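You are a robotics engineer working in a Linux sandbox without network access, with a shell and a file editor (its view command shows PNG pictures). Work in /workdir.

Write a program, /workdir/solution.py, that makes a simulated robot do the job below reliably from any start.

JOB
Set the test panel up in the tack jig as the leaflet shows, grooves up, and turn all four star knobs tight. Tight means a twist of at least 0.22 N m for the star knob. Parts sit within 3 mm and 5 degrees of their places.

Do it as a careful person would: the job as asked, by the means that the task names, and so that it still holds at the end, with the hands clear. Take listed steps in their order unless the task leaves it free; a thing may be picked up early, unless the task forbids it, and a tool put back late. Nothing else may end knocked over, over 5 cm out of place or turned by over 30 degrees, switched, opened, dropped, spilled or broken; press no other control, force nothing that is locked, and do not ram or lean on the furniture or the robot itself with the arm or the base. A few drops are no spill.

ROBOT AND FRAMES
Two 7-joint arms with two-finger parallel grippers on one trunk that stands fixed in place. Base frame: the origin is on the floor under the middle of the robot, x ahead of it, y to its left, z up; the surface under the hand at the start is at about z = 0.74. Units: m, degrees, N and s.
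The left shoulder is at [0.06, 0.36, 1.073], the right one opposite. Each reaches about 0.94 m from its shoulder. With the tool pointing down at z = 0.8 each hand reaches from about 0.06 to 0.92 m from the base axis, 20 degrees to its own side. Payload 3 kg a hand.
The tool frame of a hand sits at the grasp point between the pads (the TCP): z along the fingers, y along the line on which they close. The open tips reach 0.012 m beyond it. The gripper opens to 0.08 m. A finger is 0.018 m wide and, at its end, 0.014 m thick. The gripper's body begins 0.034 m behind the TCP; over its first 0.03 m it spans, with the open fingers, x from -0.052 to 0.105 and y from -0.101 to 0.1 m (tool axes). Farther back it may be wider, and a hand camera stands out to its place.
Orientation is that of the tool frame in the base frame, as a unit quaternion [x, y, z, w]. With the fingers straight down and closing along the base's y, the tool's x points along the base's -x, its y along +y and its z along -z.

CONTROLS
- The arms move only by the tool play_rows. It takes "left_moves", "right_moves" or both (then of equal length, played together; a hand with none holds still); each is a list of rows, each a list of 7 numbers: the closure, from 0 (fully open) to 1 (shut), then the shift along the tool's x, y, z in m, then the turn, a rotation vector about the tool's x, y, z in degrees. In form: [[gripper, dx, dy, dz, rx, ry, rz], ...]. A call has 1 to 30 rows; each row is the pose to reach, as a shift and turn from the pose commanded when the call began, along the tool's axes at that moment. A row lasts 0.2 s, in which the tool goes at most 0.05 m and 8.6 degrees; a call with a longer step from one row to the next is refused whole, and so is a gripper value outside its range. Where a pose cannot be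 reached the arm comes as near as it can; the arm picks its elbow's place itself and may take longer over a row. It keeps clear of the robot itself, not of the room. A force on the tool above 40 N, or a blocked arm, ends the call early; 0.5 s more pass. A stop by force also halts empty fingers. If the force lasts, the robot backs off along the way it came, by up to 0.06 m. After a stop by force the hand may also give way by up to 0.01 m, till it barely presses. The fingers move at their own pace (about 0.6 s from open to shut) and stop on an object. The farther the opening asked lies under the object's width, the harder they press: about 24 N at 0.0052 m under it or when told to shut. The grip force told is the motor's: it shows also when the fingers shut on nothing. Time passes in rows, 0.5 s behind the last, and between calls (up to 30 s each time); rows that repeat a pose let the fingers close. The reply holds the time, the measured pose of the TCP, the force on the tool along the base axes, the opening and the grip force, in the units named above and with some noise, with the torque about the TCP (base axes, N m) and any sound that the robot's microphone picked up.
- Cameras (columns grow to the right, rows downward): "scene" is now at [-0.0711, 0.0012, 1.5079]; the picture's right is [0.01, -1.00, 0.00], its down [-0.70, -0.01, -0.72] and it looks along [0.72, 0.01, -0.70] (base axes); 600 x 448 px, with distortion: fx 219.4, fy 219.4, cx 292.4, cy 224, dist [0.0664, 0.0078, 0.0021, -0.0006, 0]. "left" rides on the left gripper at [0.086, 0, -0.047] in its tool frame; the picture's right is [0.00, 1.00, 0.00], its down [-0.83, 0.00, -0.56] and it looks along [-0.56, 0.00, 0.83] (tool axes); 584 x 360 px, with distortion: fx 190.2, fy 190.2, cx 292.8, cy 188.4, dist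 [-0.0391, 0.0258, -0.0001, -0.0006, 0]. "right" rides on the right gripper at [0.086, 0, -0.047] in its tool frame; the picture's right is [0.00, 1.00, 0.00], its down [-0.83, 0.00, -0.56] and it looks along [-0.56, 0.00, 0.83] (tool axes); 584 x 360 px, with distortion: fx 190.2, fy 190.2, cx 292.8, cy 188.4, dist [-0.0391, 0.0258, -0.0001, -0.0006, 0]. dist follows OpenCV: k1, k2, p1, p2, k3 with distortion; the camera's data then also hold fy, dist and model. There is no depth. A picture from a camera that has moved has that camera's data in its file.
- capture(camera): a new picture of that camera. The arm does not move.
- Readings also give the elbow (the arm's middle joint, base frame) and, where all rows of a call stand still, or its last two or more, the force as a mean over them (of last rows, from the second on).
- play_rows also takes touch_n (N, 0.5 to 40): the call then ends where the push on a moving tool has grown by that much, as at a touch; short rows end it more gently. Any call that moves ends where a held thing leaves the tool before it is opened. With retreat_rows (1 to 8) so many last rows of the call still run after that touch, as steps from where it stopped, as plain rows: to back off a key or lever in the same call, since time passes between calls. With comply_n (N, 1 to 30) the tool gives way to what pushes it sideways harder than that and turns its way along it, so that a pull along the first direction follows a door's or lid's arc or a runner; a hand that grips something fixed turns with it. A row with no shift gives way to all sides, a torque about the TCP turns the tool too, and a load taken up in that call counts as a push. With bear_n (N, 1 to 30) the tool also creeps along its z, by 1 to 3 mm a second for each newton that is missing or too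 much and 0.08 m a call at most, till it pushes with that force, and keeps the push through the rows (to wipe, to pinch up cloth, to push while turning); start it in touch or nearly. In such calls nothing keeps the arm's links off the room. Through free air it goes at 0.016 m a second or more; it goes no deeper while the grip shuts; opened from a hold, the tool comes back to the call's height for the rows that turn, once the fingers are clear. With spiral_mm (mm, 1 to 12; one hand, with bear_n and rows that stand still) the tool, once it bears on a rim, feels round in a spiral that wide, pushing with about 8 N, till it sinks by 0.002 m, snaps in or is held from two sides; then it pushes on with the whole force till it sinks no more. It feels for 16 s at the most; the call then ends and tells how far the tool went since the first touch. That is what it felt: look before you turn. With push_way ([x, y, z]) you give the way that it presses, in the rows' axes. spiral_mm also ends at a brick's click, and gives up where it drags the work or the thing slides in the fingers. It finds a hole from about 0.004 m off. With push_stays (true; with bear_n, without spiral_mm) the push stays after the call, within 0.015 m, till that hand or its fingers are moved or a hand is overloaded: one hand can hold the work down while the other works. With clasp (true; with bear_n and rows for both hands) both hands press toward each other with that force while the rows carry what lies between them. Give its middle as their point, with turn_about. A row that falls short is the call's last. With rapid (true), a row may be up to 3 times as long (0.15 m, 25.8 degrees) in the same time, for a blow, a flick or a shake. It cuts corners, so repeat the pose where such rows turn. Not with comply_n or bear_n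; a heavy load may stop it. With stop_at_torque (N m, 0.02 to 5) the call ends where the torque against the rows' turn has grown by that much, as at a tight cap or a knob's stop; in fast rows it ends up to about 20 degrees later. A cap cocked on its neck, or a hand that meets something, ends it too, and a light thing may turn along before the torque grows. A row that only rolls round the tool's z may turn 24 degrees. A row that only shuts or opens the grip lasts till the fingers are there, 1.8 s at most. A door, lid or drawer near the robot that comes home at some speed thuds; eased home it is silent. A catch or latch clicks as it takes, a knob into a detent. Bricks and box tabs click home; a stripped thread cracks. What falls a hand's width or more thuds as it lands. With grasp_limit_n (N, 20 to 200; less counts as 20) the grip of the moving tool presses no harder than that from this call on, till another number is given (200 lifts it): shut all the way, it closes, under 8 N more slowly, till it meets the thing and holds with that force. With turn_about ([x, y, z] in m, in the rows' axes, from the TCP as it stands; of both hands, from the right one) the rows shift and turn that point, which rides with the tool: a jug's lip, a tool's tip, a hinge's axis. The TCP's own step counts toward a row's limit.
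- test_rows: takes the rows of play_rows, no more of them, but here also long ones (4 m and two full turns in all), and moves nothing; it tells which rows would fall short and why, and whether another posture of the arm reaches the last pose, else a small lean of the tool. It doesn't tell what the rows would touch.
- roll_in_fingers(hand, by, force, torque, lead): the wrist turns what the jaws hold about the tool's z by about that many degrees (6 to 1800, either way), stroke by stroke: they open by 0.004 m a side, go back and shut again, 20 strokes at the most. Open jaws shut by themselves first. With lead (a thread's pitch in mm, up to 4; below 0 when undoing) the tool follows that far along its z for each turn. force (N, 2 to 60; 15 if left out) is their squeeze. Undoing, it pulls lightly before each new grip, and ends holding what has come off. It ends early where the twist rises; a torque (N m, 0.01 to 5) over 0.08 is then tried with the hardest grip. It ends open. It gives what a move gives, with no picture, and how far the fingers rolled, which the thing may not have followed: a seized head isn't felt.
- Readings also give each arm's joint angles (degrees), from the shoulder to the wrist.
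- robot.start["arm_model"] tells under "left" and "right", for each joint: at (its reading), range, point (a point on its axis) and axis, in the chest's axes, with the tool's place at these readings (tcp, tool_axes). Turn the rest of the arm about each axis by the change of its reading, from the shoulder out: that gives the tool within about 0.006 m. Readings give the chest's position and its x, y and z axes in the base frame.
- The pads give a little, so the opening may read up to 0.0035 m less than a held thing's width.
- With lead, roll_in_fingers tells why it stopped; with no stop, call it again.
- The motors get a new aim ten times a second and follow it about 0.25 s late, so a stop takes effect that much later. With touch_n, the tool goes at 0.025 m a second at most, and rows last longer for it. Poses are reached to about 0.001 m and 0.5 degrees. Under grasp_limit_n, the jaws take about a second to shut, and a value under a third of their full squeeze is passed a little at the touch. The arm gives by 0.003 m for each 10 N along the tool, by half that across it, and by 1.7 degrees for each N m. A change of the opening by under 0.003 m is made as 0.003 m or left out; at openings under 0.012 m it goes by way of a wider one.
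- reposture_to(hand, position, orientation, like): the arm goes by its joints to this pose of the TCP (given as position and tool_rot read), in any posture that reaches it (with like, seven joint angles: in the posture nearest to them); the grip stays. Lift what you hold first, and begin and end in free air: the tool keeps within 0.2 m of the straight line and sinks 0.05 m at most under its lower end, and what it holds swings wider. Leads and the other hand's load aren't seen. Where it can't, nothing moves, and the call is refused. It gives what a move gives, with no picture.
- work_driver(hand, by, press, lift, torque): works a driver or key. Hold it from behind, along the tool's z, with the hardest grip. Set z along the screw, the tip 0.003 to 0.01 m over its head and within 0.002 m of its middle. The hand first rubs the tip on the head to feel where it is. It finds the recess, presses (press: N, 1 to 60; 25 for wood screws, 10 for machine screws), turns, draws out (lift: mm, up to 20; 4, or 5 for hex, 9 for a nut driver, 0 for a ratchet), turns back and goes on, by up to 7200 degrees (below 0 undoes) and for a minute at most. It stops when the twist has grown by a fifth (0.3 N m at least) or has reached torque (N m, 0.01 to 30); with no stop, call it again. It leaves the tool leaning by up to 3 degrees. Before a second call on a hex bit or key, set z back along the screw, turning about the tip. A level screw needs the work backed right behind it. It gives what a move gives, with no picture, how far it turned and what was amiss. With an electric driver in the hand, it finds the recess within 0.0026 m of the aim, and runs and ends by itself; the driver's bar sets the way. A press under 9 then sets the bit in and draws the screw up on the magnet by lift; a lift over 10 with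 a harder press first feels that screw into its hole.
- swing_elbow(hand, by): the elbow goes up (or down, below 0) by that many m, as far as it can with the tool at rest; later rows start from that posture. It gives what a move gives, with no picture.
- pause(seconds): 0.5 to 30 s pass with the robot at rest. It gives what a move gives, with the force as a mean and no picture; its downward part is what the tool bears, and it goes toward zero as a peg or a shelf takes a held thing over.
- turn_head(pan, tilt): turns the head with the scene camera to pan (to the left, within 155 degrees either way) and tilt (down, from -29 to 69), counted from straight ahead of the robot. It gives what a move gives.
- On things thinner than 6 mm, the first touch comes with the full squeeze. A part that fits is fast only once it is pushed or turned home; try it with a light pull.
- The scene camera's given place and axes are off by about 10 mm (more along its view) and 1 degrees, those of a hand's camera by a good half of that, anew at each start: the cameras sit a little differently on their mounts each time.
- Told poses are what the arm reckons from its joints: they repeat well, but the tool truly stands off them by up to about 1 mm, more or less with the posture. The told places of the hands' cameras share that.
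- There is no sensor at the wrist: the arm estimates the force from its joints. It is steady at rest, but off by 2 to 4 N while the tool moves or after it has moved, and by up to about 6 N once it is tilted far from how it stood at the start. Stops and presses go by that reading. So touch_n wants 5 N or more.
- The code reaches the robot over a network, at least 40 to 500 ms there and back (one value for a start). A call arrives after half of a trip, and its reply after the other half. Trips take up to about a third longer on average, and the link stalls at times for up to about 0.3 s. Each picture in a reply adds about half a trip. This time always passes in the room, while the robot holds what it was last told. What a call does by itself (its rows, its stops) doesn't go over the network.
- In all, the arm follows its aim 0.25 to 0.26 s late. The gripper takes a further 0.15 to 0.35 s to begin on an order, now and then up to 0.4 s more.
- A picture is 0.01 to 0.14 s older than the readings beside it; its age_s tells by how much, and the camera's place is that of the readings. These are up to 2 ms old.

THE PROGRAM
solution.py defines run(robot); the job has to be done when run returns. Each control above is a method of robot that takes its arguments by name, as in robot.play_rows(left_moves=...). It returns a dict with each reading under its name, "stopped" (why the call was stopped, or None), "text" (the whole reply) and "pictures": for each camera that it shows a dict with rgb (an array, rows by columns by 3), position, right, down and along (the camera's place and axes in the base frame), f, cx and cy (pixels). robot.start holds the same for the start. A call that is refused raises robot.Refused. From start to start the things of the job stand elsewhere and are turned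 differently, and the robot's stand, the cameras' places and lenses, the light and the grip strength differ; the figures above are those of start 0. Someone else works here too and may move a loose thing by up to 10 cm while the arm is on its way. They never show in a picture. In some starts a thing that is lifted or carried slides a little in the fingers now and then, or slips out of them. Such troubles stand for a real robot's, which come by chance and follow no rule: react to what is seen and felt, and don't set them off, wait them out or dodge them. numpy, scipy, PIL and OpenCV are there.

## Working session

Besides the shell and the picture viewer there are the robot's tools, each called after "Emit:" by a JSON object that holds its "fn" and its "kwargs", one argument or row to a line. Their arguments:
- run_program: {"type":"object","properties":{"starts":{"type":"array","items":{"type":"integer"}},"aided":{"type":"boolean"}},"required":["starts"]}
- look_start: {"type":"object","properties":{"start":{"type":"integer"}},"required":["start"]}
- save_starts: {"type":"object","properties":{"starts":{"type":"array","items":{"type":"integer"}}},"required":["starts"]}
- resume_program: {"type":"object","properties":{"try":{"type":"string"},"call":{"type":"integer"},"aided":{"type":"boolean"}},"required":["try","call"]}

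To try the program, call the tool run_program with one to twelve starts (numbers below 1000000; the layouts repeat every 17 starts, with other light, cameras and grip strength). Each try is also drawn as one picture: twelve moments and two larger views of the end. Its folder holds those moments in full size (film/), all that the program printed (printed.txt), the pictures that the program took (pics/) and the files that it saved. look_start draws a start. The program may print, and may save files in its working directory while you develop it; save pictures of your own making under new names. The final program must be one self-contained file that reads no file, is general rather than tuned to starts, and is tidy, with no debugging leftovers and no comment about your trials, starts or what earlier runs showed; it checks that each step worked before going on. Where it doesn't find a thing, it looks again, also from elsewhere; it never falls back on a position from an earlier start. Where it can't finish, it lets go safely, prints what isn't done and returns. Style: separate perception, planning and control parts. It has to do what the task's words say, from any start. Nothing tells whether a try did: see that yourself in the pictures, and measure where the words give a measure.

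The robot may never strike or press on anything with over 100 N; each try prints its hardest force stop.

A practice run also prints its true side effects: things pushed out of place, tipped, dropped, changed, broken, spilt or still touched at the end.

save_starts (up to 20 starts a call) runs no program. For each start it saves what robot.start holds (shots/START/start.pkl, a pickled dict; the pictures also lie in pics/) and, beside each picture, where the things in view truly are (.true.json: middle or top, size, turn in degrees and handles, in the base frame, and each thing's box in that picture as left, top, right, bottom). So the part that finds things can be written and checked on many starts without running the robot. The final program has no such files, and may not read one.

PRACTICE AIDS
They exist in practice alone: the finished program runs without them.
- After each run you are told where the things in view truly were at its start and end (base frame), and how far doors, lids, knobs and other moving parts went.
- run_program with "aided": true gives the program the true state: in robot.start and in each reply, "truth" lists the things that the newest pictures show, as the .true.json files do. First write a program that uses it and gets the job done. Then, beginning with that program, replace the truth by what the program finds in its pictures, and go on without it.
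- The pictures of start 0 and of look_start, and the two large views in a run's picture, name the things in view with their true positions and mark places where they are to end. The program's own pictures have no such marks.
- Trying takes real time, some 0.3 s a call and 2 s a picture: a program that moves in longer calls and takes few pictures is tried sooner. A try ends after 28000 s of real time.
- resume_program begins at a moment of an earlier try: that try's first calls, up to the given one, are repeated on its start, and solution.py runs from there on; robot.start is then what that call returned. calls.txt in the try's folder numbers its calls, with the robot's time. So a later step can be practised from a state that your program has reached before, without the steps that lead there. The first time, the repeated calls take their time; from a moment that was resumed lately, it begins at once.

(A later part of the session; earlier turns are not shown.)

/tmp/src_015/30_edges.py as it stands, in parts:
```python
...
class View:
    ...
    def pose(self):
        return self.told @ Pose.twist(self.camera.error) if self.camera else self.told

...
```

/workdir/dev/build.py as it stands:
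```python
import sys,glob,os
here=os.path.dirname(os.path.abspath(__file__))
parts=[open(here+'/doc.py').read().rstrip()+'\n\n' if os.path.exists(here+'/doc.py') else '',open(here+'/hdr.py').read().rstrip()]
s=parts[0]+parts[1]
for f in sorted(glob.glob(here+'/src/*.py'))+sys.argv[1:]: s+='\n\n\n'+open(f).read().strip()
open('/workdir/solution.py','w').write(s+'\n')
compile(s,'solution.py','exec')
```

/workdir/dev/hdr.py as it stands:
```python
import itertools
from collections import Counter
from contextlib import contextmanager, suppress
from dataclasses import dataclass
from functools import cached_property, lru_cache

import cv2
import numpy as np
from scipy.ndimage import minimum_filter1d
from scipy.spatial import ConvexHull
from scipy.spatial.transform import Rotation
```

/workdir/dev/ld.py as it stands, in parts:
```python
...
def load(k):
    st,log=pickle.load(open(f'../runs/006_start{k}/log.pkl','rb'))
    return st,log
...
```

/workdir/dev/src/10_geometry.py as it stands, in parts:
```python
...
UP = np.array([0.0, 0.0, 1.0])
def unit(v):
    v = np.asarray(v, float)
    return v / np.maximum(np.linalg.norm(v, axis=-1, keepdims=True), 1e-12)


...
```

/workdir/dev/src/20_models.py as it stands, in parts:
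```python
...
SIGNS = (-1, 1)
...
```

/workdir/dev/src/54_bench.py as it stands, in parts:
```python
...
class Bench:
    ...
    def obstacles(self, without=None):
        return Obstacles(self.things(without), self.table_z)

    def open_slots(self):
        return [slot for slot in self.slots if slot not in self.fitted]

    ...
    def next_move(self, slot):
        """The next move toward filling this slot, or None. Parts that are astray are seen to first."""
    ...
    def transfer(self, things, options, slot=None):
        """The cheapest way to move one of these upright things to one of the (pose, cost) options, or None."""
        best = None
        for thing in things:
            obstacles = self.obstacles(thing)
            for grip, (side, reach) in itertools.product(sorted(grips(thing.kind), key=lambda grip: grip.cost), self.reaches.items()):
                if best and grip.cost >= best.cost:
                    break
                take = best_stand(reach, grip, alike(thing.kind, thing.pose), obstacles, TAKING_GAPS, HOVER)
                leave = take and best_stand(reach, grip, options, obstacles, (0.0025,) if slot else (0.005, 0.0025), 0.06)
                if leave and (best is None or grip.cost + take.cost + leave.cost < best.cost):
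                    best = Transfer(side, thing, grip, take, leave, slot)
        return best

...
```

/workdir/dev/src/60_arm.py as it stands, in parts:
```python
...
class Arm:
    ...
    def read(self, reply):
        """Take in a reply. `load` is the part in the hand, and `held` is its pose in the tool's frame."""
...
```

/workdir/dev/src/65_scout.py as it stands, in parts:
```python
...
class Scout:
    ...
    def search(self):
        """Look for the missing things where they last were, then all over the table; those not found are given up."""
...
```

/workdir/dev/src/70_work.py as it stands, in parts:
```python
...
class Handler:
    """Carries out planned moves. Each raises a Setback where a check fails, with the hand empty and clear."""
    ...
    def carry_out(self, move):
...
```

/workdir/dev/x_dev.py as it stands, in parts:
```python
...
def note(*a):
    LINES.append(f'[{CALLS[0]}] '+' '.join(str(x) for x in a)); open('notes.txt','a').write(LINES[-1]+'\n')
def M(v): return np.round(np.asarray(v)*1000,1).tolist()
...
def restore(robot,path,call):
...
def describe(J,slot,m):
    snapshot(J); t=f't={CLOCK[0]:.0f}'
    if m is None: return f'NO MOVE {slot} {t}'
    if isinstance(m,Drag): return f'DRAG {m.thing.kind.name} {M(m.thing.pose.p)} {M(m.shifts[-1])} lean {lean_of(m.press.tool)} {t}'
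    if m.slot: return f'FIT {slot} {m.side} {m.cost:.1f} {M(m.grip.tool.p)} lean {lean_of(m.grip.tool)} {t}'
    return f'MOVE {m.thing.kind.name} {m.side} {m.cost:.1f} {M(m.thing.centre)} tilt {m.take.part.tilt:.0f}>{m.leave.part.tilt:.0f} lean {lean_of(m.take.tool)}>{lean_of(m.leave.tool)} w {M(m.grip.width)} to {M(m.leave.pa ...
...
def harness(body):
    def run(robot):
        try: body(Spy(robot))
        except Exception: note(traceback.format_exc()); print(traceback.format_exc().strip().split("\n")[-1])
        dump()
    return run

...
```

```bash
cd /workdir/dev; cat src/40_finding.py src/47_held.py
```

```text
# ======================================================================
# Perception: finding the jig and the parts
# ======================================================================

@dataclass(eq=False)
class Thing:
    """A part at a pose, how well pictures showed it there, and whether that was from close by and several sides."""
    kind: Kind
    pose: Pose
    score: float = 0.0
    sure: bool = False

    @property
    def body(self):
        return self.kind.model, self.pose

    @property
    def centre(self):
        return self.pose(self.kind.middle)

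    @property
    def is_upright(self):
        return self.pose.tilt < 3

    def distance_to(self, pose):
        """How far the part would have to move at any point to be at this pose, or at one that looks the same."""
        corners = self.kind.model.corners
        return min(np.linalg.norm((self.pose @ symmetry)(corners) - pose(corners), axis=1).max() for symmetry in self.kind.symmetries)


class TopView:
    """Several pictures laid over each other as one map of a level plane."""

    CELL = 0.0025

    def __init__(self, views, low, high):
        self.views = views
        xs, ys = (np.arange(low[k], high[k], self.CELL) for k in (0, 1))
        self.cells = np.stack(np.meshgrid(xs, ys, indexing="ij"), -1)

    def layer(self, colour, z):
        """The share of this colour in each cell at height z; near and steep views count most, unseen cells are 0.4."""
        points = np.dstack([self.cells, np.full(self.cells.shape[:2], z)]).astype(np.float32)
        total, weight = 0.4e-4, 1e-4
        for view in self.views:
            way = view.pose.p - points
            fineness = ramp(way[..., 2] / np.linalg.norm(way, axis=-1) ** 3, 1.5, 40)
            share, clear = np.moveaxis(view.sample(view.project(points), np.dstack([view.colours[colour], view.clear])), -1, 0)
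            total, weight = total + fineness * clear * share, weight + fineness * clear
        return (total / weight).astype(np.float32)

    def table_outline(self, z):
        """The convex outline of the table top."""
        mask = cv2.morphologyEx((self.layer("table", z) > 0.6).astype(np.uint8), cv2.MORPH_OPEN, np.ones((7, 7)))
        _, labels, stats, _ = cv2.connectedComponentsWithStats(mask)
        large = np.isin(labels, 1 + np.flatnonzero(stats[1:, 4] > 0.2 * stats[1:, 4].max()))
        return cv2.convexHull(self.cells[large].astype(np.float32))

    def within(self, pose, half):
        return (np.abs((self.cells - pose.p[:2]) @ pose.R[:2, :2]) < half).all(-1)

    def rectangles(self, colour, z, half, yaws, count, taken=(), least=0.3):
        """The best level poses for a rectangle of this colour and half size, clear of the taken things."""
        share = self.layer(colour, z)
        for thing in taken:
            share[self.within(thing.pose, thing.kind.half + 0.002)] = 0
        reach = int((np.hypot(*half) + 0.012) / self.CELL)
        grid = np.stack(np.meshgrid(*[np.arange(-reach, reach + 1) * self.CELL] * 2, indexing="ij"), -1)
        best, best_yaw = np.full(share.shape, -1.0), np.zeros(share.shape)
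        for yaw in yaws:
            beyond = (np.abs(grid @ turn(UP, yaw)[:2, :2]) - half).max(-1)
            inside, ring = ramp(beyond, 0.001, -0.001), ramp(np.abs(beyond - 0.006), 0.005, 0.003)
            score = cv2.filter2D(share, -1, (inside / inside.sum() - ring / ring.sum()).astype(np.float32))
            best_yaw[score > best] = yaw
            best = np.maximum(best, score)
        found = []
        while len(found) < count and best.max() > least:
            cell = np.unravel_index(best.argmax(), best.shape)
            found.append(Pose.flat(*self.cells[cell], z, best_yaw[cell]))
            best[self.within(found[-1], np.array(half) * 1.4 + 0.004)] = -1
        return found


def nudged(pose, v):
    """The pose shifted by v[0:3] and turned about the vertical by v[3] radians."""
    return Pose(pose.p + v[:3], turn(UP, np.degrees(v[3])) @ pose.R)


def jig_edges(model, facing_upper, facing_lower):
    fittings = np.isin(model.tags, ("frame", "rail", "hole"))
    return (model.upper[:, 2] > 0.99) & (fittings | ((model.tags == "plate") & (facing_lower < 0)))


JIG_POLARITY = np.where(JIG.model.tags == "plate", 0, 1)


def find_jig(views, table_z):
    """The rough pose of the jig: the dark rectangle of its plate."""
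    z = table_z + PLATE_THICKNESS
    top = TopView(views, (0.35, -0.5), (1.1, 0.5))
    found = top.rectangles(JIG.colour, z, (0.110, 0.140), np.arange(-45, 46, 3), 1, least=0.35)
    return found[0] if found else None


def calibrate(views, jig):
    """Fit the jig's pose and the camera's mounting error to pictures from several sides; None if they don't agree."""
    camera, x = views[0].camera, np.zeros(10)
    for reach in (12, 12, 9, 7, 5, 4, 3, 2, 2):
        sets = [EdgeSet(view, JIG.model, nudged(jig, x), choose=jig_edges).search(reach, JIG_POLARITY) for view in views]

        def misfit(v):
            return np.concatenate([e.misfit(nudged(jig, v), e.view.told @ Pose.twist(v[4:])) for e in sets])

        spread = [0.05, 0.05, 0.01, 0.2] + [0.01] * 3 + [0.02] * 3
        x, _ = robust_fit(misfit, np.concatenate([e.weight for e in sets]), x, spread, max(reach / 4, 0.5))
        camera.error = x[4:]
    return nudged(jig, x) if np.concatenate([e.matched() for e in sets]).mean() > 0.8 else None


def top_edges(model, facing_upper, facing_lower):
    return model.upper[:, 2] > 0.6


def telling_edges(kind, pose, view, others):
    """Bright metal mirrors the table in its sides, so only its top shows well; other parts show by their outline."""
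    if kind.colour == "metal":
        return EdgeSet(view, kind.model, pose, others, top_edges)
    return EdgeSet(view, kind.model, pose, others, rim_only=True)


def fit_upright(kind, pose, views, others=(), by_colour=True):
    """Slide and turn an upright part till its edges meet those in the pictures, at first perhaps by its colour."""
    x = np.zeros(4)
    views = [v for v in views if v.frames(pose(kind.model.cloud)).mean() > 0.3]
    for reach in ((9, 5, 3, 2) if by_colour else (6, 4, 3, 2)) if views else ():
        sets = [telling_edges(kind, nudged(pose, x), view, others) for view in views]
        sets = [e.search_colour(reach, kind.colour) if by_colour and reach > 3 else e.search(reach) for e in sets]
        x, _ = robust_fit(lambda v: np.concatenate([e.misfit(nudged(pose, v)) for e in sets]),
                          np.concatenate([e.weight for e in sets]), x, (0.01, 0.01, 1e-5, 0.2), max(reach / 4, 0.5), 2)
    pose = nudged(pose, x)
    return Thing(kind, pose, likeness(kind, pose, views, others))


def top_points(kind, pose):
    points, normals = kind.model.skin
    return pose(points[(normals @ pose.R.T)[:, 2] > 0.8])


def likeness(kind, pose, views, others=()):
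    """From 0 to 1: how well the pictures show this part at this pose, by its colour and its edges."""
    tops = top_points(kind, pose)
    fills, edges = [], []
    for view in views:
        seen = view.shows(tops, [(kind.model, pose), *others])
        if seen.mean() > 0.25:
            fills.append(view.sample(view.project(tops[seen]), view.colours[kind.colour]))
            e = telling_edges(kind, pose, view, others).search(2.5, floor=3.0)
            edges.append(e.weight * np.exp(-0.5 * (e.offset / 0.9) ** 2))
    if not edges or not len(np.concatenate(edges)):
        return 0.0
    return float(ramp(np.concatenate(fills).mean(), 0.2, 0.8) * np.concatenate(edges).mean())


def refit(kind, pose, views, others):
    """An upright part that should be about at this pose, as the pictures show it."""
    return max((fit_upright(kind, pose, views, others, by_colour) for by_colour in (True, False)), key=lambda fit: fit.score)


def is_in_sight(thing, views, others):
    """Whether at least two pictures show most of the thing's top from close by."""
    tops = top_points(thing.kind, thing.pose)
    return sum((view.shows(tops, [thing.body, *others]) & (np.linalg.norm(tops - view.pose.p, axis=1) < 0.3)).mean() > 0.6
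               for view in views) >= 2


def is_gone(thing, view, others):
    """Whether the picture plainly shows bare table where the thing should be."""
    tops = top_points(thing.kind, thing.pose)
    seen = view.shows(tops, [thing.body, *others]) & (np.linalg.norm(tops - view.pose.p, axis=1) < 0.35)
    return seen.mean() > 0.5 and view.sample(view.project(tops[seen]), view.colours["table"]).mean() > 0.45


def guesses(kind, top, table_z, count, taken):
    """Rough poses at which the map shows something like this part's top."""
    half, height, foot = kind.half, kind.height, table_z
    yaws = np.arange(0, 180, 3 if kind.is_long else 15)
    if kind in (MIDDLE, SILL):
        half, height = (0.024, 0.080), 0.027
    elif kind is KNOB:
        half, yaws = (0.015, 0.015), (0,)
    elif kind is PIN:
        half, yaws, foot = (0.009, 0.009), (0,), table_z + RACK_FLOOR
    return [pose.raised(-height) for pose in top.rectangles(kind.colour, foot + height, half, yaws, count, taken, 0.2)]


def best_fit(kinds, guess, views, others):
    """The likeliest part near a rough pose, among these kinds and the turns that look alike from afar."""
    fits = []
    for kind in kinds:
        plank = kind in (MIDDLE, SILL)
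        for angle, step in itertools.product({SILL: (0, 180), TAB: (0, 90), KNOB: (0, 20, 40)}.get(kind, (0,)),
                                             (-0.006, 0, 0.006) if plank else (0,)):
            fits.append(fit_upright(kind, guess @ Pose.flat(step, 0, 0, angle), views, others, by_colour=not plank))
    return max(fits, key=lambda thing: thing.score)


def overlap(a, b):
    return (a.kind.model.distance(a.pose.inv()(b.pose(b.kind.model.cloud))) < -0.003).any()


def stands_alone(thing, views, known):
    """From 0 to 1: whether there is table top round the part, and its looks aren't just those of a known thing."""
    (a, b), steps = thing.kind.half + 0.010, np.linspace(-1, 1, 12)
    ring = thing.pose([point for t in steps for s in SIGNS for point in ((s * a, t * b, 0), (t * a, s * b, 0))])
    tops = top_points(thing.kind, thing.pose)[::3]
    grey = [other.body for other in known if other.kind.colour in ("metal", "black", "dark")]
    around, fresh = [], []
    for view in views:
        spots = ring[view.shows(ring, [thing.body, *(other.body for other in known)])]
        around += list(view.sample(view.project(spots), view.colours["table"] + view.colours["yellow"]))
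        behind = view.ground(view.project(tops), thing.pose.p[2])
        if view.shows(tops).mean() > 0.5:
            fresh.append(view.shows(behind, grey).mean())
    return float(ramp(np.mean(around or [1]), 0.3, 0.6) * ramp(max(fresh, default=0), 0.2, 0.6))


def find_parts(top, table_z, wanted, known=(), least=0.35):
    """Upright parts on the table: up to wanted[kind] of each kind, apart from the known things."""
    found = []
    for group in ((CLAMP, BACKING), (MIDDLE, SILL), (KNOB, TAB, PIN), (RACK,)):
        taken, fits = [*known, *found], []
        others = [thing.body for thing in taken]
        for kinds in [group] if SILL in group else [(kind,) for kind in group]:
            count = sum(wanted.get(kind, 0) for kind in kinds)
            apart = [thing for thing in taken if {thing.kind, kinds[0]} != {PIN, RACK}]
            for guess in guesses(kinds[0], top, table_z, count + 5, apart) if count else ():
                near = sorted(top.views, key=lambda view: np.linalg.norm(view.pose.p - guess.p))[:4]
                if stands_alone(Thing(kinds[0], guess), near, apart) > 0.2:
                    fits.append(best_fit(kinds, guess, near, others))
                    fits[-1].score *= stands_alone(fits[-1], near, apart)
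        for thing in sorted(fits, key=lambda thing: -thing.score):
            room = sum(other.kind is thing.kind for other in found) < wanted.get(thing.kind, 0)
            clash = any(overlap(other, thing) for other in (*known, *found) if {thing.kind, other.kind} != {PIN, RACK})
            if room and thing.score > least and not clash:
                found.append(thing)
    return found


def fit_jig(jig, view, others):
    """The jig's pose as this one picture shows it, which takes out the arm's own error at this place."""
    x = np.zeros(4)
    for reach in (5, 3, 2):
        edges = EdgeSet(view, JIG.model, nudged(jig, x), others, jig_edges).search(reach, JIG_POLARITY)
        x, _ = robust_fit(lambda v: edges.misfit(nudged(jig, v)), 0.3 * edges.weight, x,
                          (0.001, 0.001, 0.0003, 0.01), max(reach / 4, 0.5), 2)
    return nudged(jig, x)
# ======================================================================
# Perception: a part between the pads (its pose is in the tool's frame)
# ======================================================================

LEAST_SLIDE = 0.002


def slide_ways(view):
    """In the tool's frame: the way down along the pads, the way across them and the level way along them."""
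    down = unit((-UP @ view.tool.R) * (1, 0, 1))
    return np.array([down, (0, 1, 0), np.cross(down, (0, 1, 0))])


def side_edges(model, facing_upper, facing_lower):
    return top_edges(model, facing_upper, facing_lower) & (np.abs(model.tangents[:, 1]) >= 0.9)


def end_edges(model, facing_upper, facing_lower):
    return top_edges(model, facing_upper, facing_lower) & (np.abs(model.tangents[:, 1]) < 0.9)


def held_edges(kind, pose, view, others, reach):
    """The edges found along the sides and at the end of a long part's top; copper's end shows best by its colour."""
    sides, end = (EdgeSet(view, kind.model, pose, others, choose) for choose in (side_edges, end_edges))
    return sides.search(reach, floor=2.0), end.search_colour(reach, kind.colour) if kind is BACKING else end.search(reach, floor=2.0)


def end_shows(thing, view, others):
    """Whether the end of a long part is where it should be, as far as the picture takes it in."""
    _, end = held_edges(thing.kind, thing.pose, view, others, 7)
    return len(end.index) < 4 or end.weight.mean() > 0.65


def fit_held(kind, held, view, others, slide, along, swing):
    """Slide and swing a long part from this guess till its edges meet those in the picture: (merit, pose, slide)."""
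    ways, start, x = slide_ways(view), np.array([slide * MM, 0, along * MM, np.radians(swing), 0]), np.zeros(5)

    def moved(v):
        v = v + start
        return Pose(v[:3] @ ways, Rotation.from_rotvec(v[3] * ways[1] + v[4] * ways[0]).as_matrix()) @ held

    spread = (0.0015 if slide else 0.0005, 0.0008, 0.003, 0.05 if swing else 0.003, 0.008)
    for reach in (6, 4, 3, 2):
        sets = held_edges(kind, view.tool @ moved(x), view, others, reach)
        x, _ = robust_fit(lambda v: np.concatenate([e.misfit(view.tool @ moved(v)) for e in sets]),
                          0.3 * np.concatenate([e.weight for e in sets]), x, spread, max(reach / 4, 0.5), 2)
    sides, end = (e.weight @ np.exp(-0.5 * (e.offset / 0.8) ** 2) / (len(e.index) + 1)
                  for e in held_edges(kind, view.tool @ moved(x), view, others, 2.5))
    merit = 0.7 * sides + 0.3 * end - 0.06 * (slide != 0) - 0.08 * (swing != 0) - 0.015 * abs(x[2] / MM + along)
    return merit, moved(x), x[0] + start[0]


def find_held(kind, held, view, known, table_z):
    """The pose of a part that may have slid down between the pads; a slide smaller than one picture can tell is left out."""
    ways = slide_ways(view)
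    if kind.is_long and (view.tool @ held).tilt < 20:
        starts = [(0, along, 0) for along in (0, -2, 2)] + [(slide, 0, 0) for slide in (3, 6, 9, 12)]
        starts += [(slide, 0, swing) for slide in (0, 4) for swing in (-6, 6)]
        others = [thing.body for thing in known]
        merit, seen, slide = max((fit_held(kind, held, view, others, *start) for start in starts), key=lambda fit: fit[0])
        note('  slide', M(slide), round(merit, 2))
    else:
        moves = MM * np.array(list(itertools.product(np.arange(-2, 14, 0.5), (-0.8, -0.4, 0, 0.4, 0.8), [0])))
        R = np.tile(view.tool.R @ held.R, (len(moves), 1, 1))
        merit, most = Evidence(view, kind, known, table_z).support(R, view.tool(held.p + moves @ ways), 1.5, 96)
        slide = moves[(merit / (most.mean() + 1) - 5 * np.minimum(np.abs(moves).sum(1), 0.008)).argmax(), 0]
        note('  slide', M(slide))
        seen = held.shifted(ways[0] * slide)
    return seen.shifted(-ways[0] * slide * (slide < LEAST_SLIDE))
```

```bash
cd /workdir/dev; cat src/45_search.py; cat t_p3.py; cat nv.sh tv.sh t_tr.py
```

```text
# ======================================================================
# Perception: a part that may lie any way
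# ======================================================================

DIRECTIONS = 8


def edge_maps(view):
    """For each of some directions across an edge: per pixel, from 0 to 1, whether such an edge runs through it."""
    image = 20 * np.sqrt(view.smooth + 20)
    gx, gy = (cv2.Sobel(image, cv2.CV_32F, *order) / 8 for order in ((1, 0), (0, 1)))
    strengths, crests = [], []
    for angle in np.arange(DIRECTIONS) * np.pi / DIRECTIONS:
        cos, sin = float(np.cos(angle)), float(np.sin(angle))
        x, y = np.meshgrid(np.arange(-3, 4), np.arange(-3, 4))
        along = np.exp(-((x * cos + y * sin) / 0.6) ** 2 - ((y * cos - x * sin) / 2.2) ** 2)
        change = cv2.filter2D(gx * cos + gy * sin, -1, along / along.sum())
        grey = change.mean(2)
        strength = np.sqrt(grey ** 2 + 4 * ((change - grey[..., None]) ** 2).mean(2))
        beside = [cv2.warpAffine(strength, np.array([[1, 0, k * cos], [0, 1, k * sin]]), grey.shape[::-1]) for k in (1, -1, 3, -3)]
        crests.append(np.where(strength >= np.maximum(*beside[:2]), strength - np.minimum(*beside[2:]), 0))
        strengths.append(strength)
    strengths = np.array(strengths)
    return (ramp(np.array(crests), 1.2, 6.0) * ramp(strengths / (strengths.max(0) + 1e-6), 0.7, 0.9)).astype(np.float32)


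def widened(image, width):
    """Each value also counts nearby, fading out at about twice this many pixels."""
    result = grown = image
    for step in range(1, int(2 * width) + 1):
        grown = cv2.dilate(grown, cv2.getStructuringElement(cv2.MORPH_CROSS if step % 2 else cv2.MORPH_RECT, (3, 3)))
        result = np.maximum(result, grown * np.float32(np.exp(-0.5 * (step / width) ** 2)))
    return result


class Evidence:
    """What one picture shows of a kind of part, beyond the known things."""

    def __init__(self, view, kind, known, table_z):
        self.view, self.kind, self.eye = view, kind, view.pose
        h, w = view.rgb.shape[:2]
        pixels = np.stack(np.meshgrid(np.arange(0, w, 2), np.arange(0, h, 2)), -1) + 0.5
        ways = unit(view.lens.rays(pixels)) @ self.eye.R.T
        ranges = [(table_z - self.eye.p[2]) / np.minimum(ways[:, 2], -1e-3)]
        ranges += [thing.kind.model.ranges(thing.pose, self.eye.p, ways) for thing in known]
        alike = np.array([False] + [TINTS[thing.kind.colour] == TINTS[kind.colour] for thing in known])[np.argmin(ranges, axis=0)]
        alike = cv2.resize(cv2.dilate(alike.reshape(pixels.shape[:2]).astype(np.float32), np.ones((3, 3))), (w, h))
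        depth = cv2.resize(np.min(ranges, axis=0).reshape(pixels.shape[:2]).astype(np.float32), (w, h))
        self.depth = np.where(view.clear > 0.5, depth + 0.004, 0)
        self.fill = np.array([np.minimum(view.colours[kind.colour] - 0.5, 0.5 - 0.5 * alike), 2 * view.colours["brass"] - 0.7])
        self.explained = np.zeros((DIRECTIONS, h, w), np.float32)
        for thing in known:
            model = thing.kind.model
            _, spot, _ = self.trace(model.points[model.sharp][None], model.tangents[model.sharp][None], thing.pose.R[None], thing.pose.p[None])
            for shift in (-1, 0, 1):
                self.explained[(spot[0] + shift) % DIRECTIONS, spot[1], spot[2]] = 1
        self.explained = np.array([cv2.dilate(layer, cv2.getStructuringElement(cv2.MORPH_ELLIPSE, (7, 7))) for layer in self.explained])
        self.edges = edge_maps(view) * (1 - self.explained) * view.clear
        self.merits = {}

    def merit(self, width):
        """Per direction and pixel: what an edge of the part earns there, if it may be this many pixels off."""
        if width not in self.merits:
            near = np.array([widened(layer, width) for layer in self.edges])
            chance = np.array([cv2.GaussianBlur(layer, (0, 0), 4 + 2 * width) for layer in near])
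            self.merits[width] = near - 0.7 * chance - 0.2 * (1 - self.explained)
        return self.merits[width]

    def sees(self, points):
        """Which points, given in the camera's axes, are in plain sight, and their rows and columns."""
        u, v = np.moveaxis(np.rint(self.view.lens.project(points)).astype(np.int32), -1, 0)
        h, w = self.depth.shape
        u, v = np.clip(u, 0, w - 1), np.clip(v, 0, h - 1)
        seen = (points[..., 2] > 0.03) & ((points * points).sum(-1) < self.depth[v, u] ** 2)
        return seen, v[seen], u[seen]

    def trace(self, points, tangents, R, p):
        """For edge points at many poses: whose each visible one is, its direction and pixel, and its pixels per metre."""
        turns = (self.eye.R.T @ R).transpose(0, 2, 1)
        points, tangents = points @ turns + ((p - self.eye.p) @ self.eye.R)[:, None], tangents @ turns
        seen, rows, columns = self.sees(points)
        points, tangents = points[seen], tangents[seen]
        along = (tangents[:, :2] - points[:, :2] * (tangents[:, 2:] / points[:, 2:])) / points[:, 2:]
        direction = np.rint(np.arctan2(along[:, 0], -along[:, 1]) * DIRECTIONS / np.pi).astype(int) % DIRECTIONS
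        return np.nonzero(seen)[0], (direction, rows, columns), np.minimum(np.hypot(*along.T), 7) * self.view.lens.f[0]

    def support(self, R, p, width, count):
        """For many poses: the pixels of edge that speak for the part there, less those against, and the most there could be."""
        model = self.kind.model
        samples, lengths = model.aspects
        aspect = (np.einsum("nij,ni->nj", R, self.eye.p - p - R @ self.kind.middle) @ BEARINGS.T).argmax(1)
        index = samples[aspect, :count]
        owner, spot, size = self.trace(model.points[index], model.tangents[index], R, p)
        size *= lengths[aspect][owner] / count
        merit, most = np.bincount(owner, self.merit(width)[spot] * size, len(p)), np.bincount(owner, size, len(p))
        pick = np.linspace(0, len(model.skin[0]) - 1, count).astype(int)
        points, normals = (values[pick] for values in model.skin)
        on_top = R[:, 2] @ normals.T > (0.5 if self.kind.colour == "metal" else -0.5)
        owner, index = np.nonzero(on_top & model.skin_aspects[aspect][:, pick])
        seen, rows, columns = self.sees((np.einsum("nij,nj->ni", R[owner], points[index]) + p[owner] - self.eye.p) @ self.eye.R)
        on_hub = (points[index[seen], 2] < 0.0119) & (self.kind is KNOB)
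        fill = np.bincount(owner[seen], self.fill[on_hub.astype(int), rows, columns], len(p)) / (np.bincount(owner[seen], minlength=len(p)) + 1)
        return merit + 0.3 * fill * most, most

    def novelty(self, points):
        """How much that isn't explained shows about each point, and whether it is in sight."""
        edges = cv2.GaussianBlur(self.edges.max(0), (0, 0), 8)
        image = ramp(edges, 0.0, 0.12) + cv2.GaussianBlur(2 * np.maximum(self.fill[0], 0), (0, 0), 3)
        seen, rows, columns = self.sees((points - self.eye.p) @ self.eye.R)
        values = np.zeros(len(points))
        values[seen] = image[rows, columns]
        return values, seen


TINTS = {"metal": "grey", "dark": "grey", "black": "grey", "blue": "blue", "copper": "copper", "yellow": "yellow"}


class Terrain:
    """The height of the table and the known things on it."""

    CELL = 0.002

    def __init__(self, things, table_z):
        self.heights = np.full((750, 1000), table_z, np.float32)
        for thing in things:
            points = thing.pose(thing.kind.model.cloud)
            np.maximum.at(self.heights, self.cell(points), points[:, 2])
        self.heights = cv2.erode(cv2.dilate(self.heights, np.ones((3, 3))), np.ones((4, 4)))

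    def cell(self, points):
        return (np.clip(points[..., 0] / self.CELL, 0, 749).astype(int), np.clip((points[..., 1] + 1) / self.CELL, 0, 999).astype(int))

    def settle(self, kind, R, middles):
        """The positions at which the part touches down when it is let down in these orientations at these places."""
        cloud = kind.model.cloud
        cloud = np.vstack([cloud[:: len(cloud) // 150 + 1], kind.model.corners[:: len(kind.model.corners) // 50 + 1]])
        p = middles - R @ kind.middle
        points = cloud @ R.transpose(0, 2, 1) + p[:, None]
        return p + UP * (self.heights[self.cell(points)] - points[..., 2]).max(1)[:, None]


def total_support(evidences, R, p, width, count):
    merit = np.zeros(len(p))
    for start in range(0, len(p), 4000):
        part = slice(start, start + 4000)
        merit[part] = sum(evidence.support(R[part], p[part], width, count)[0] for evidence in evidences)
    return merit


def best_apart(kind, R, p, merit, count, size):
    """The indices of the best poses, with just one of those that nearly fill the same space."""
    axes = R[:, :, 1 if kind.is_long else 2] * kind.model.radius
    keys = np.floor(np.column_stack([p + R @ kind.middle, axes]) / size).astype(int)
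    order = np.argsort(-merit)[:count * 30]
    return order[np.sort(np.unique(keys[order], axis=0, return_index=True)[1])][:count]


def rough_poses(kind, evidences, terrain, area):
    """Scatter the part over the places where the pictures show something new, and breed the poses that fit best."""
    rng = np.random.default_rng(0)
    spots = np.column_stack([area, terrain.heights[terrain.cell(area)]])
    interest = np.zeros(len(spots))
    for height in (0.012, 0.025, 0.04) if kind.is_long else (0.012, 0.025):
        values, seen = np.sum([evidence.novelty(spots + UP * height) for evidence in evidences], axis=0)
        interest = np.maximum(interest, values / (seen + 0.7))
    chances = interest ** 5 + 1e-9
    count = 40000
    middles = spots[rng.choice(len(spots), count, p=chances / chances.sum())] + rng.normal(0, 0.003, (count, 3))
    rests = np.array([rest.R for rest in kind.rests])[rng.integers(len(kind.rests), size=count)]
    tilts = rng.normal(0, (0.15 if kind.is_long else 0.35, 0.35, 0), (count, 3)) * (rng.random((count, 1)) < 0.4)
    R = (Rotation.from_rotvec(UP * rng.uniform(0, 2 * np.pi, (count, 1))) * Rotation.from_rotvec(tilts)).as_matrix() @ rests
    p = np.vstack([terrain.settle(kind, R[i:i + 4000], middles[i:i + 4000]) for i in range(0, count, 4000)])
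    merit = total_support(evidences, R, p, 4, 32)
    for width, points, keep, size in ((4, 48, 300, 0.006), (4, 48, 200, 0.004), (2.5, 64, 120, 0.003), (2.5, 64, 80, 0.002),
                                      (1.5, 96, 50, 0.0015), (1.5, 96, 30, 0.001), (1.5, 160, 20, 0.0007)):
        best = np.repeat(best_apart(kind, R, p, merit, keep, 3 * size + 0.006), 6000 // keep // (points // 48))
        R, p = jiggled(kind, R[best], p[best], size * np.append(False, best[1:] == best[:-1]), terrain, rng)
        merit = total_support(evidences, R, p, width, points)
    return [Pose(p[i], R[i]) for i in best_apart(kind, R, p, merit, 4, 0.015)]


def jiggled(kind, R, p, sizes, terrain, rng):
    """The poses shifted and turned at random, so that the part's ends move by about these sizes, and set down again."""
    extent = np.ptp(kind.model.corners, axis=0) / 2
    sizes = sizes[:, None] * (rng.random((len(p), 6)) < 0.5) * rng.normal(size=(len(p), 6))
    middles = p + R @ kind.middle + np.einsum("nij,nj->ni", R, sizes[:, :3] * (1, 3 if kind.is_long else 1, 1))
    R = R @ Rotation.from_rotvec(sizes[:, 3:] / np.sqrt(extent @ extent - extent ** 2)).as_matrix()
    return R, terrain.settle(kind, R, middles)


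def fit_freely(kind, pose, views, others, reaches=(4, 3, 2, 2)):
    """Shift and turn a part in every way till its edges meet those in the pictures."""
    x, middle = np.zeros(6), Pose(kind.middle)

    def moved(v):
        return pose @ middle @ Pose.twist(v) @ middle.inv()

    for reach in reaches:
        sets = [EdgeSet(view, kind.model, moved(x), others).search(reach) for view in views]
        x, _ = robust_fit(lambda v: np.concatenate([e.misfit(moved(v)) for e in sets]),
                          np.concatenate([e.weight for e in sets]), x, [0.004] * 3 + [0.1] * 3, max(reach / 4, 0.5), 2)
    return moved(x)


def squared_up(kind, pose, terrain):
    """The pose put right if the part nearly lies flat on something, in one of its rests."""
    centre, corners = pose(kind.middle), pose(kind.model.corners)
    levels = np.unique(terrain.heights[terrain.cell(pose(kind.model.cloud))])
    options = [(0.0045, pose)]
    for rest, symmetry in itertools.product(kind.rests, kind.symmetries):
        up = pose.R @ (rest @ symmetry).R[2]
        if up[2] > 0.97:
            level = pose.turned(np.cross(up, UP), np.degrees(np.arccos(min(up[2], 1))), centre)
            gaps = levels - level(kind.model.corners)[:, 2].min()
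            level = level.raised(gaps[np.abs(gaps).argmin()])
            options.append((np.linalg.norm(level(kind.model.corners) - corners, axis=1).max(), level))
    return min(options, key=lambda option: option[0])[1]


def groove_contrast(pose, views, others):
    """How much more than a plain face a backing bar at this pose shows lengthwise streaks where its groove would be."""
    grid = np.stack(np.meshgrid(np.arange(-5, 5.1, 0.5), np.arange(-65, 66, 5), [15]), -1)[:, :, 0]
    points, contrasts = pose(grid * MM), []
    for view in views:
        to_eye = view.pose.p - points[:, 10]
        seen = view.shows(points.reshape(-1, 3), others).reshape(grid.shape[:2]).all(1)
        seen &= (unit(to_eye) @ pose.R[:, 2] > 0.3) & (np.linalg.norm(to_eye, axis=1) < 0.25)
        if seen.sum() > 5:
            red = np.log(view.sample(view.project(points[seen]))[..., 0] + 4)
            contrasts.append(np.abs(np.median(red[:, 4:] + red[:, :-4] - 2 * red[:, 2:-2], axis=0)).max() - 0.035)
    return max(contrasts, default=0.0)


def right_way_up(kind, pose, views, others):
    """A bar's outline is the same upside down: a clamp bar then counts as upright, and a backing bar is told by its groove."""
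    both = pose, pose.turned(pose.R[:, 1], 180, pose(kind.middle))
    if kind is BACKING:
        return max(both, key=lambda pose: groove_contrast(pose, views, others) + 0.003 * pose.R[2, 2])
    return min(both, key=lambda pose: pose.tilt) if kind is CLAMP else pose


def find_lying(kind, views, known, table_z, area, hints=()):
    """The likeliest pose of a part over these spots, however it lies; the hints are poses that it may well be at."""
    evidences = [Evidence(view, kind, known, table_z) for view in views]
    terrain, middle = Terrain(known, table_z), Pose(kind.middle)
    others = [thing.body for thing in known]
    poses = rough_poses(kind, evidences, terrain, area)
    for axis, angle in (((0, 1, 0), 90), ((0, 1, 0), 180), ((0, 1, 0), 270), ((1, 0, 0), 180), (UP, 90), (UP, 180)):
        poses.append(poses[0] @ middle @ Pose(R=turn(axis, angle)) @ middle.inv())
    poses = [fit_freely(kind, pose, views, others) for pose in (*poses, *hints)]
    R, p = np.array([pose.R for pose in poses]), np.array([pose.p for pose in poses])
    merit, most = np.sum([evidence.support(R, p, 1.0, 160) for evidence in evidences], axis=0)
    best = merit.argmax()
    found = Thing(kind, right_way_up(kind, poses[best], views, others), merit[best] / (most[best] + 100))
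    found.pose = next((hint for hint in hints if found.distance_to(hint) < 0.003), None) or squared_up(kind, found.pose, terrain)
    return found


def identify(kind, views, known, table_z, area, hints):
    """The likeliest part of this kind over these spots; it scores higher if the search for upright parts finds the same."""
    top = TopView(views, area.min(0) - kind.half.max(), area.max(0) + kind.half.max())
    standing = find_parts(top, table_z, {kind: 1}, known)
    if kind is PIN:
        standing = [pin for pin in standing if any(other.kind is RACK and overlap(other, pin) for other in known)]
    found = find_lying(kind, views, known, table_z, area, [thing.pose for thing in standing] + hints)
    found.score += 0.08 * any(found.distance_to(thing.pose) < 0.003 for thing in standing)
    return found
# tidy planner on synthetic tumbles
from t_p2 import *
def squared(kind,pose,B):
    v=max((r.R[2]@s.R for r in kind.rests for s in kind.symmetries),key=lambda v:v@pose.R[2]); up=pose.R@v; q=pose.turned(np.cross(up,UP),np.degrees(np.arccos(min(up[2],1)))); return q.raised(B.table_z-q(kind.model.corners)[:,2].min())
rng=np.random.default_rng(int(sys.argv[1])); kinds=[KINDS[k] for k in sys.argv[2].split(',')]
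B=oldbench('014_start3')
for trial in range(int(sys.argv[3])):
    kind=kinds[trial%len(kinds)]
    B=oldbench('014_start3')
    for slot in B.slots:
        if slot.kind is kind: break
        t=[t for t in B.loose if t.kind is slot.kind][0]; B.forget(t); t.pose=B.jig.pose@slot.place; B.fitted[slot]=t
    t=[t for t in B.loose if t.kind is kind][0]; B.forget(t)
    ter=Terrain(B.things(),B.table_z)
    while True:
        rest=kind.rests[rng.integers(1,len(kind.rests))]; R=turn(UP,rng.uniform(0,360))@rest.R
        c=np.array([rng.uniform(.56,.85),rng.uniform(-.35,.3),0.8]); p=ter.settle(kind,R[None],c[None])[0]
        t.pose=Pose(p,R); low=t.pose(kind.model.corners)[:,2].min()-B.table_z
        if kind is CLAMP and rest.tilt>170: continue
        if low<0.001 or abs(low-0.02)<0.001 and (np.abs(B.jig.pose.inv()(t.centre))[:2]<(0.1,0.13)).all(): break
    B.loose.append(t); out=[]; t0=time.time()
    for k in range(6):
        if not B.is_astray(t): break
        m=B.topple(t) or B.tidy(t)
        if not m: out.append('NONE'); break
        if isinstance(m,Drag):
            out.append(f'{m.side[0]} topple {np.round(m.shifts[0][:2]*1000)}'); q=t.pose.turned(np.cross(UP,m.shifts[0]),90,t.centre).shifted(m.shifts[0]*.7); t.pose=right_way_up(kind,squared(kind,q,B),[],[]) if kind is CLAMP else squared(kind,q,B); t.pose=t.pose.raised(B.table_z-t.pose(kind.model.corners)[:,2].min()); continue
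        out.append(f"{m.side[0]} {m.cost:.1f} >{m.leave.part.tilt:.0f} lean {lean_of(m.take.tool)}>{lean_of(m.leave.tool)} w{m.grip.width*1000:.0f} to {np.round(m.leave.part.p[:2],2)}"); t.pose=squared(kind,m.leave.part,B)
    print(kind.name[-4:],np.round(c[:2],2),f'z{low*1000:.0f} tilt {rest.tilt:.0f}',' | '.join(out),f'{time.time()-t0:.0f}s')
#!/bin/bash
# nv.sh RUN from to : notes, compact
f=$(ls -d /workdir/runs/$1*|head -1)
awk -v a=${2:-0} -v b=${3:-99999} '{n=substr($1,2)+0; if($1~/^\[/&&n>=a&&n<=b)print}' $f/notes.txt | sed 's/, /,/g; s/\.0\b//g; s/-0\b\([],]\)/0\1/g; s/  */ /g; s/ tilt 0//; s/ open.*//' | cut -c1-${4:-150}
#!/bin/bash
f=$(ls -d /workdir/runs/$1*|head -1)
awk -v a=${2:-0} -v b=${3:-99999} '{n=substr($1,2)+0; if(n>=a&&n<=b)print}' $f/trace.txt | sed "s/, /,/g; s/play_rows //; s/'push_way': [^]]*\]//; s/ T=[^]]*\]//; s/ stop=/ /; s/None \[\]//; s/stopped in row//; s/the force on the tool changed.*/touch/; s/{} //; s/ hand)/)/" | cut -c1-${4:-190}
# t_tr.py RUN names from to : truth of these things relative to the jig
from rl import *
import sys
r=Run(sys.argv[1]); names=sys.argv[2].split(','); last=None
for f,n,a,k,res,t in r.log:
    if int(sys.argv[3])<=n<=int(sys.argv[4]) and t and n!=last:
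        last=n; print(n,' | '.join(f"{x['name'][:6]} {M(np.array(x['centre'])-(.755,.05,.76))} y{x['yaw']} t{x['tilt']}" for x in t if any(w in x['name'] for w in names) and np.linalg.norm(np.array(x['centre'])-(.755,.05,.76))<float(sys.argv[5] if len(sys.argv)>5 else .2)))
```

```bash
cd /workdir/dev; ./nv.sh 018_start29 60 200 170 | head -50; python -c "
import pickle
d=pickle.load(open('/workdir/runs/018_start29/snaps.pkl','rb')); print(list(d))"; cat t_p2.py | head -30
```

```text
[67] review sill plank 0.79 [-0.4,0.1,0] [0,0,0]
[67] review middle plank 0.8 [0.4,0.1,0] [0,0,-0.1]
[67] search backing bar [639.6,348.2,746.8] at [648.4,399.9,746.8] 0 0.41 true [0.6,-0.9,0.2] yaw 0.5
[75] review sill plank 0.76 [0,-0.2,0] [0,0,0]
[75] review middle plank 0.75 [0,0.1,0] [0,0,0]
[75] closer [648.4,399.6,746.8] 0 0.63 true [0.6,-0.6,0.2] yaw 0.5
[75] FIT the near backing bar left 0.1 [0,0.7,15.9] lean 10 t=173
[77] sight 0.55 [0.2,-0.1,0] [0,0,0] true [0.7,-0.7,0.2] yaw 0.4
[83] SETBACK the backing bar slipped out of the fingers
[91] review sill plank 0.78 [-0.3,-0.1,0] [0,0,-0.2]
[91] review middle plank 0.79 [0,0.1,0] [0,0,-0.1]
[91] search backing bar [703.4,302.6,805.8] at [635.1,340.2,748.3] 90 0.38 true [0.9,-0.2,0.7] yaw -0.4 tilt 90
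[99] review sill plank 0.8 [0,0.3,0] [0,0,0.1]
[99] review middle plank 0.82 [0.1,-0.2,0] [0,0,0.1]
[99] closer [635.4,340.2,748.3] 90 0.5 true [0.6,-0.2,0.7] yaw -0.4 tilt 90
[99] MOVE backing bar left 1.1 [635.4,340.2,748.3] tilt 90>90 lean 0>0 w 15 to [636.9,319.9,748.3] t=241
[109] slide [-1.5 0.4 -1. 0. ] 0.52
[109] held [0.9,0.6,0] [0,0,0] true [0.4,-0.3,0.5] yaw -0.3 tilt 90
[110] set down 0
[120] review sill plank 0.8 [-0.1,-0.1,0] [0,0,0]
[120] review middle plank 0.8 [0,0.1,0] [0,0,0]
[120] search backing bar [629.8,320.1,748.3] at [629.8,320.1,748.3] 90 0.49 true [-0.8,-0.1,0.7] yaw -0.2 tilt 90
[120] MOVE backing bar left 0.8 [629.8,320.1,748.3] tilt 90>90 lean 0>0 w 15 to [636.9,319.9,748.3] t=304
[129] slide [-0.5 0.4 0. 0. ] 0.52
[129] held [0,0.6,0] [0,0,0] true [0.5,0.2,-0.1] yaw -0.3 tilt 90
[130] set down 0.3
[140] review sill plank 0.82 [0,-0.1,0] [0,0,0]
[140] review middle plank 0.84 [0,0.1,0] [0,0,0]
[140] search backing bar [630.1,319.7,748.3] at [630.1,319.7,748.3] 90 0.46 true [-0.1,0.3,0.7] yaw -0.2 tilt 90
[140] MOVE backing bar left 0.8 [630.1,319.7,748.3] tilt 90>90 lean 0>0 w 15 to [636.9,319.9,748.3] t=354
[149] slide [13. -0.4 1. -9. ] 0.63
[149] held [-0.4,0,12.6] [0,-9,0] true [1.3,2.1,13.2] yaw -9.5 tilt 90
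[150] set down -7.6
[160] review sill plank 0.81 [0,0.2,0] [0,0,0]
[160] review middle plank 0.82 [-0.1,0,0] [0,0,0]
[160] search backing bar [629.6,319.7,748.3] at [629.6,319.7,748.3] 90 0.46 true [0.4,0.3,0.7] yaw -0.2 tilt 90
[160] MOVE backing bar left 0.8 [629.6,319.7,748.3] tilt 90>90 lean 0>0 w 15 to [636.9,319.9,748.3] t=405
[169] slide [13. -0.4 1. -9. ] 0.61
[169] held [-0.3,0,12.8] [0,-9,0] true [1.3,1.4,13.3] yaw -9.2 tilt 90
[170] set down -6.5
[180] review sill plank 0.82 [0,0,0] [0,0,0]
[180] review middle plank 0.82 [0.1,-0.1,0] [0,0,0]
[180] search backing bar [629.3,319.9,748.3] at [629.3,319.9,748.3] 90 0.48 true [-1.3,0.1,0.7] yaw 0.8 tilt 90
[180] MOVE backing bar left 0.8 [629.3,319.9,748.3] tilt 90>90 lean 0>0 w 15 to [636.9,319.9,748.3] t=455
[189] slide [-0.5 0.4 0. 0. ] 0.51
[189] held [0.1,0.6,0] [0,0,0] true [0,-0.2,0.7] yaw -0.2 tilt 90
[190] set down 0.3
[200] review sill plank 0.81 [0.1,0,0] [0,0,0]
[200] review middle plank 0.81 [-0.2,-0.1,0] [0,0,0]
[200] search backing bar [630,319.4,748.3] at [630,319.4,748.3] 90 0.45 true [0,-0.4,0.7] yaw -0.2 tilt 90
[34, 50, 75, 99, 120, 140, 160, 180, 200, 220, 240, 260, 280, 300, 320, 340, 360]
# planner dry run on an old snapshot
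from rl import *
import time,sys
def oldbench(name):
    d=pickle.load(open(f'/workdir/runs/{name}/s0.pkl','rb')); r=Run.__new__(Run); st=d.pop('start'); d=r.rich(d)
    B=Bench({s:Reach(st,s) for s in('left','right')},d['jig'],d['outline']); B.loose=d['loose']; return B
def lean_of(T): return round(np.degrees(np.arcsin(T.R[2,0])))
def describe(slot,m):
    if m is None: return f'NO MOVE {slot}'
    if isinstance(m,Drag): return f'DRAG {m.thing.kind.name} {M(m.thing.pose.p)} {M(m.shifts[-1])} lean {lean_of(m.press.tool)}'
    if m.slot: return f'FIT {slot} {m.side} {m.cost:.1f} lean {lean_of(m.grip.tool)}'
    return f'MOVE {m.thing.kind.name} {m.side} {m.cost:.1f} {M(m.thing.centre)} tilt {m.take.part.tilt:.0f}>{m.leave.part.tilt:.0f} lean {lean_of(m.take.tool)}>{lean_of(m.leave.tool)} w {M(m.grip.width)} to {M(m.leave.part.p)}'
def step(B,show=True):
    slot=B.open_slots()[0]; t=time.time(); m=B.next_move(slot)
    if show or m is None: print(describe(slot,m),f'{time.time()-t:.1f}s')
    if m is None: return None
    if isinstance(m,Drag): m.thing.pose=m.thing.pose.shifted(m.shifts[-1])
    elif m.slot: B.forget(m.thing); m.thing.pose=B.jig.pose@slot.place; B.fitted[slot]=m.thing
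    else: m.thing.pose=m.leave.part
    return m
if __name__=='__main__':
    B=oldbench(sys.argv[1])
    while B.open_slots() and step(B): pass
```

```bash
cd /workdir/dev; python - <<'E'
s=open('src/54_bench.py').read()
old='''        obstacles = self.obstacles(thing)
        for ahead in np.outer(SIGNS, unit(np.cross(pose.R[:, 1], UP))):
            rolled, shift'''
new='''        obstacles, across = self.obstacles(thing), unit(np.cross(pose.R[:, 1], UP))
        for ahead in np.outer(SIGNS, across) if np.ptp(corners[:, 2]) > 0.75 * np.ptp(corners @ across) else ():
            rolled, shift'''
assert old in s
open('src/54_bench.py','w').write(s.replace(old,new))
E
cat > x_exp.py <<'E'
def body(robot):
    J=restore(robot,'/workdir/runs/018_start29/snaps.pkl',99)
    B=J.scout.bench; H=Handler(J.crew,J.scout)
    for k in range(3):
        slot=B.open_slots()[0]; m=B.next_move(slot); note(describe(J,slot,m)); print(describe(J,slot,m))
        try: H.carry_out(m)
        except Setback as e: print('SETBACK',e)
        J.scout.search()
        print([(x['name'][:4],M(x['centre']),x['yaw'],x['tilt']) for x in TRUTH[0] if 'backing' in x['name']])
        if m.__class__ is Transfer and m.slot: break
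run=harness(body)
E
python build.py x_dev.py x_exp.py
```

```text
(no output)
```

Emit:
{"fn": "resume_program", "kwargs": {
  "try": "018_start29",
  "call": 99,
  "aided": true
}}

```text
start 29: the program ran to its end; ended at 379 s after 50 calls; force stops 0; side effects: none; picture: runs/021_start29/film.png
truly, at the start (base frame, m): stop pin middle [0.78, -0.159, 0.77], turned -91.0 degrees; stop pin middle [0.778, -0.211, 0.77], turned -91.0 degrees; stop pin middle [0.777, -0.263, 0.77], turned -91.0 degrees; stop pin middle [0.776, -0.315, 0.77], turned -91.0 degrees; backing bar middle [0.574, 0.252, 0.747], turned -94.0 degrees; sill plank middle [0.897, 0.347, 0.759], turned -91.0 degrees; clamp bar middle [0.843, -0.241, 0.746], turned -90.0 degrees; backing bar middle [0.64, 0.348, 0.747], turned -91.0 degrees; sill plank middle [0.714, 0.289, 0.759], turned 95.0 degrees; clamp bar middle [0.91, -0.205, 0.746], turned -83.0 degrees; middle plank middle [0.81, 0.316, 0.751], turned -82.0 degrees; run-off tab middle [0.578, -0.062, 0.758], turned -72.0 degrees; run-off tab middle [0.583, -0.165, 0.758], turned -112.0 degrees; run-off tab middle [0.598, -0.248, 0.758], turned -88.0 degrees; run-off tab middle [0.623, -0.355, 0.758], turned -79.0 degrees; star knob middle [0.681, -0.135, 0.753], turned 21.0 degrees
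truly, at the end (base frame, m): stop pin middle [0.78, -0.159, 0.77], turned -91.0 degrees; stop pin middle [0.778, -0.211, 0.77], turned -91.0 degrees; stop pin middle [0.777, -0.263, 0.77], turned -91.0 degrees; stop pin middle [0.776, -0.315, 0.77], turned -91.0 degrees; backing bar middle [0.782, 0.05, 0.767], turned 90.0 degrees; sill plank middle [0.897, 0.347, 0.759], turned -91.0 degrees; clamp bar middle [0.843, -0.241, 0.746], turned -90.0 degrees; backing bar middle [0.728, 0.05, 0.767], turned -90.0 degrees; sill plank middle [0.715, 0.289, 0.759], turned 95.0 degrees; clamp bar middle [0.91, -0.205, 0.746], turned -83.0 degrees; middle plank middle [0.81, 0.316, 0.751], turned -82.0 degrees; run-off tab middle [0.578, -0.062, 0.758], turned -72.0 degrees; run-off tab middle [0.583, -0.165, 0.758], turned -112.0 degrees; run-off tab middle [0.598, -0.248, 0.758], turned -88.0 degrees; run-off tab middle [0.623, -0.355, 0.758], turned -79.0 degrees; star knob middle [0.681, -0.135, 0.753], turned 21.0 degrees
MOVE backing bar left 1.2 [635.4, 340.2, 748.3] tilt 90>90 lean 0>0 w 15.0 to [636.2, 319.9, 748.3] t=0
[('back', [782.0, 50.0, 767.0], 90.0, 0), ('back', [629.0, 320.0, 749.0], 91.0, 90)]
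DRAG backing bar [636.4, 319.4, 748.3] [24.0, 0.1, -0.0] lean 60 t=291
[('back', [782.0, 50.0, 767.0], 90.0, 0), ('back', [640.0, 320.0, 747.0], 90.0, 0)]
FIT the near backing bar left 0.7 [0.0, 0.7, 15.9] lean 10 t=334
[('back', [782.0, 50.0, 767.0], 90.0, 0), ('back', [728.0, 50.0, 767.0], -90.0, 0)]
```

```bash
cd /workdir/dev; timeout 550 python t_p3.py 2 "backing bar,clamp bar,backing bar,sill plank,middle plank" 15
```

```text
 bar [ 0.8  -0.29] z0 tilt 90 NONE 3s
 bar [0.56 0.19] z0 tilt 90 l 0.7 >90 lean 0>0 w12 to [0.68 0.38] | l topple [24. -0.] 1s
 bar [ 0.57 -0.1 ] z0 tilt 90 l 1.0 >90 lean 0>0 w15 to [0.7 0.5] | l topple [24. -0.] 1s
lank [ 0.58 -0.23] z0 tilt 66 r 9.0 >66 lean 0>0 w38 to [ 0.72 -0.46] | r topple [24. -0.] 1s
lank [ 0.59 -0.35] z0 tilt 180 NONE 5s
 bar [ 0.8  -0.27] z0 tilt 180 NONE 2s
 bar [ 0.6  -0.01] z0 tilt 90 l 3.4 >90 lean 25>25 w12 to [0.68 0.38] | l topple [24. -0.] 4s
 bar [ 0.64 -0.34] z0 tilt 90 r 2.4 >90 lean 5>5 w15 to [0.59 0.05] | r topple [-24.   0.] 3s
lank [0.73 0.29] z0 tilt 149 NONE 2s
lank [ 0.62 -0.34] z0 tilt 180 NONE 8s
 bar [ 0.57 -0.01] z0 tilt 180 l 1.5 >180 lean 0>0 w18 to [0.69 0.5 ] | l topple [24. -0.] | l 1.0 >90 lean 0>0 w15 to [0.7 0.5] | l topple [24. -0.] 3s
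 bar [ 0.58 -0.15] z0 tilt 90 r topple [24. -1.] 0s
 bar [ 0.79 -0.11] z0 tilt 90 NONE 3s
lank [0.82 0.25] z0 tilt 90 l topple [ 0. 24.] 0s
lank [ 0.56 -0.22] z0 tilt 180 NONE 9s
```

```bash
cd /workdir/dev; python build.py x_dev.py
```

```text
(no output)
```

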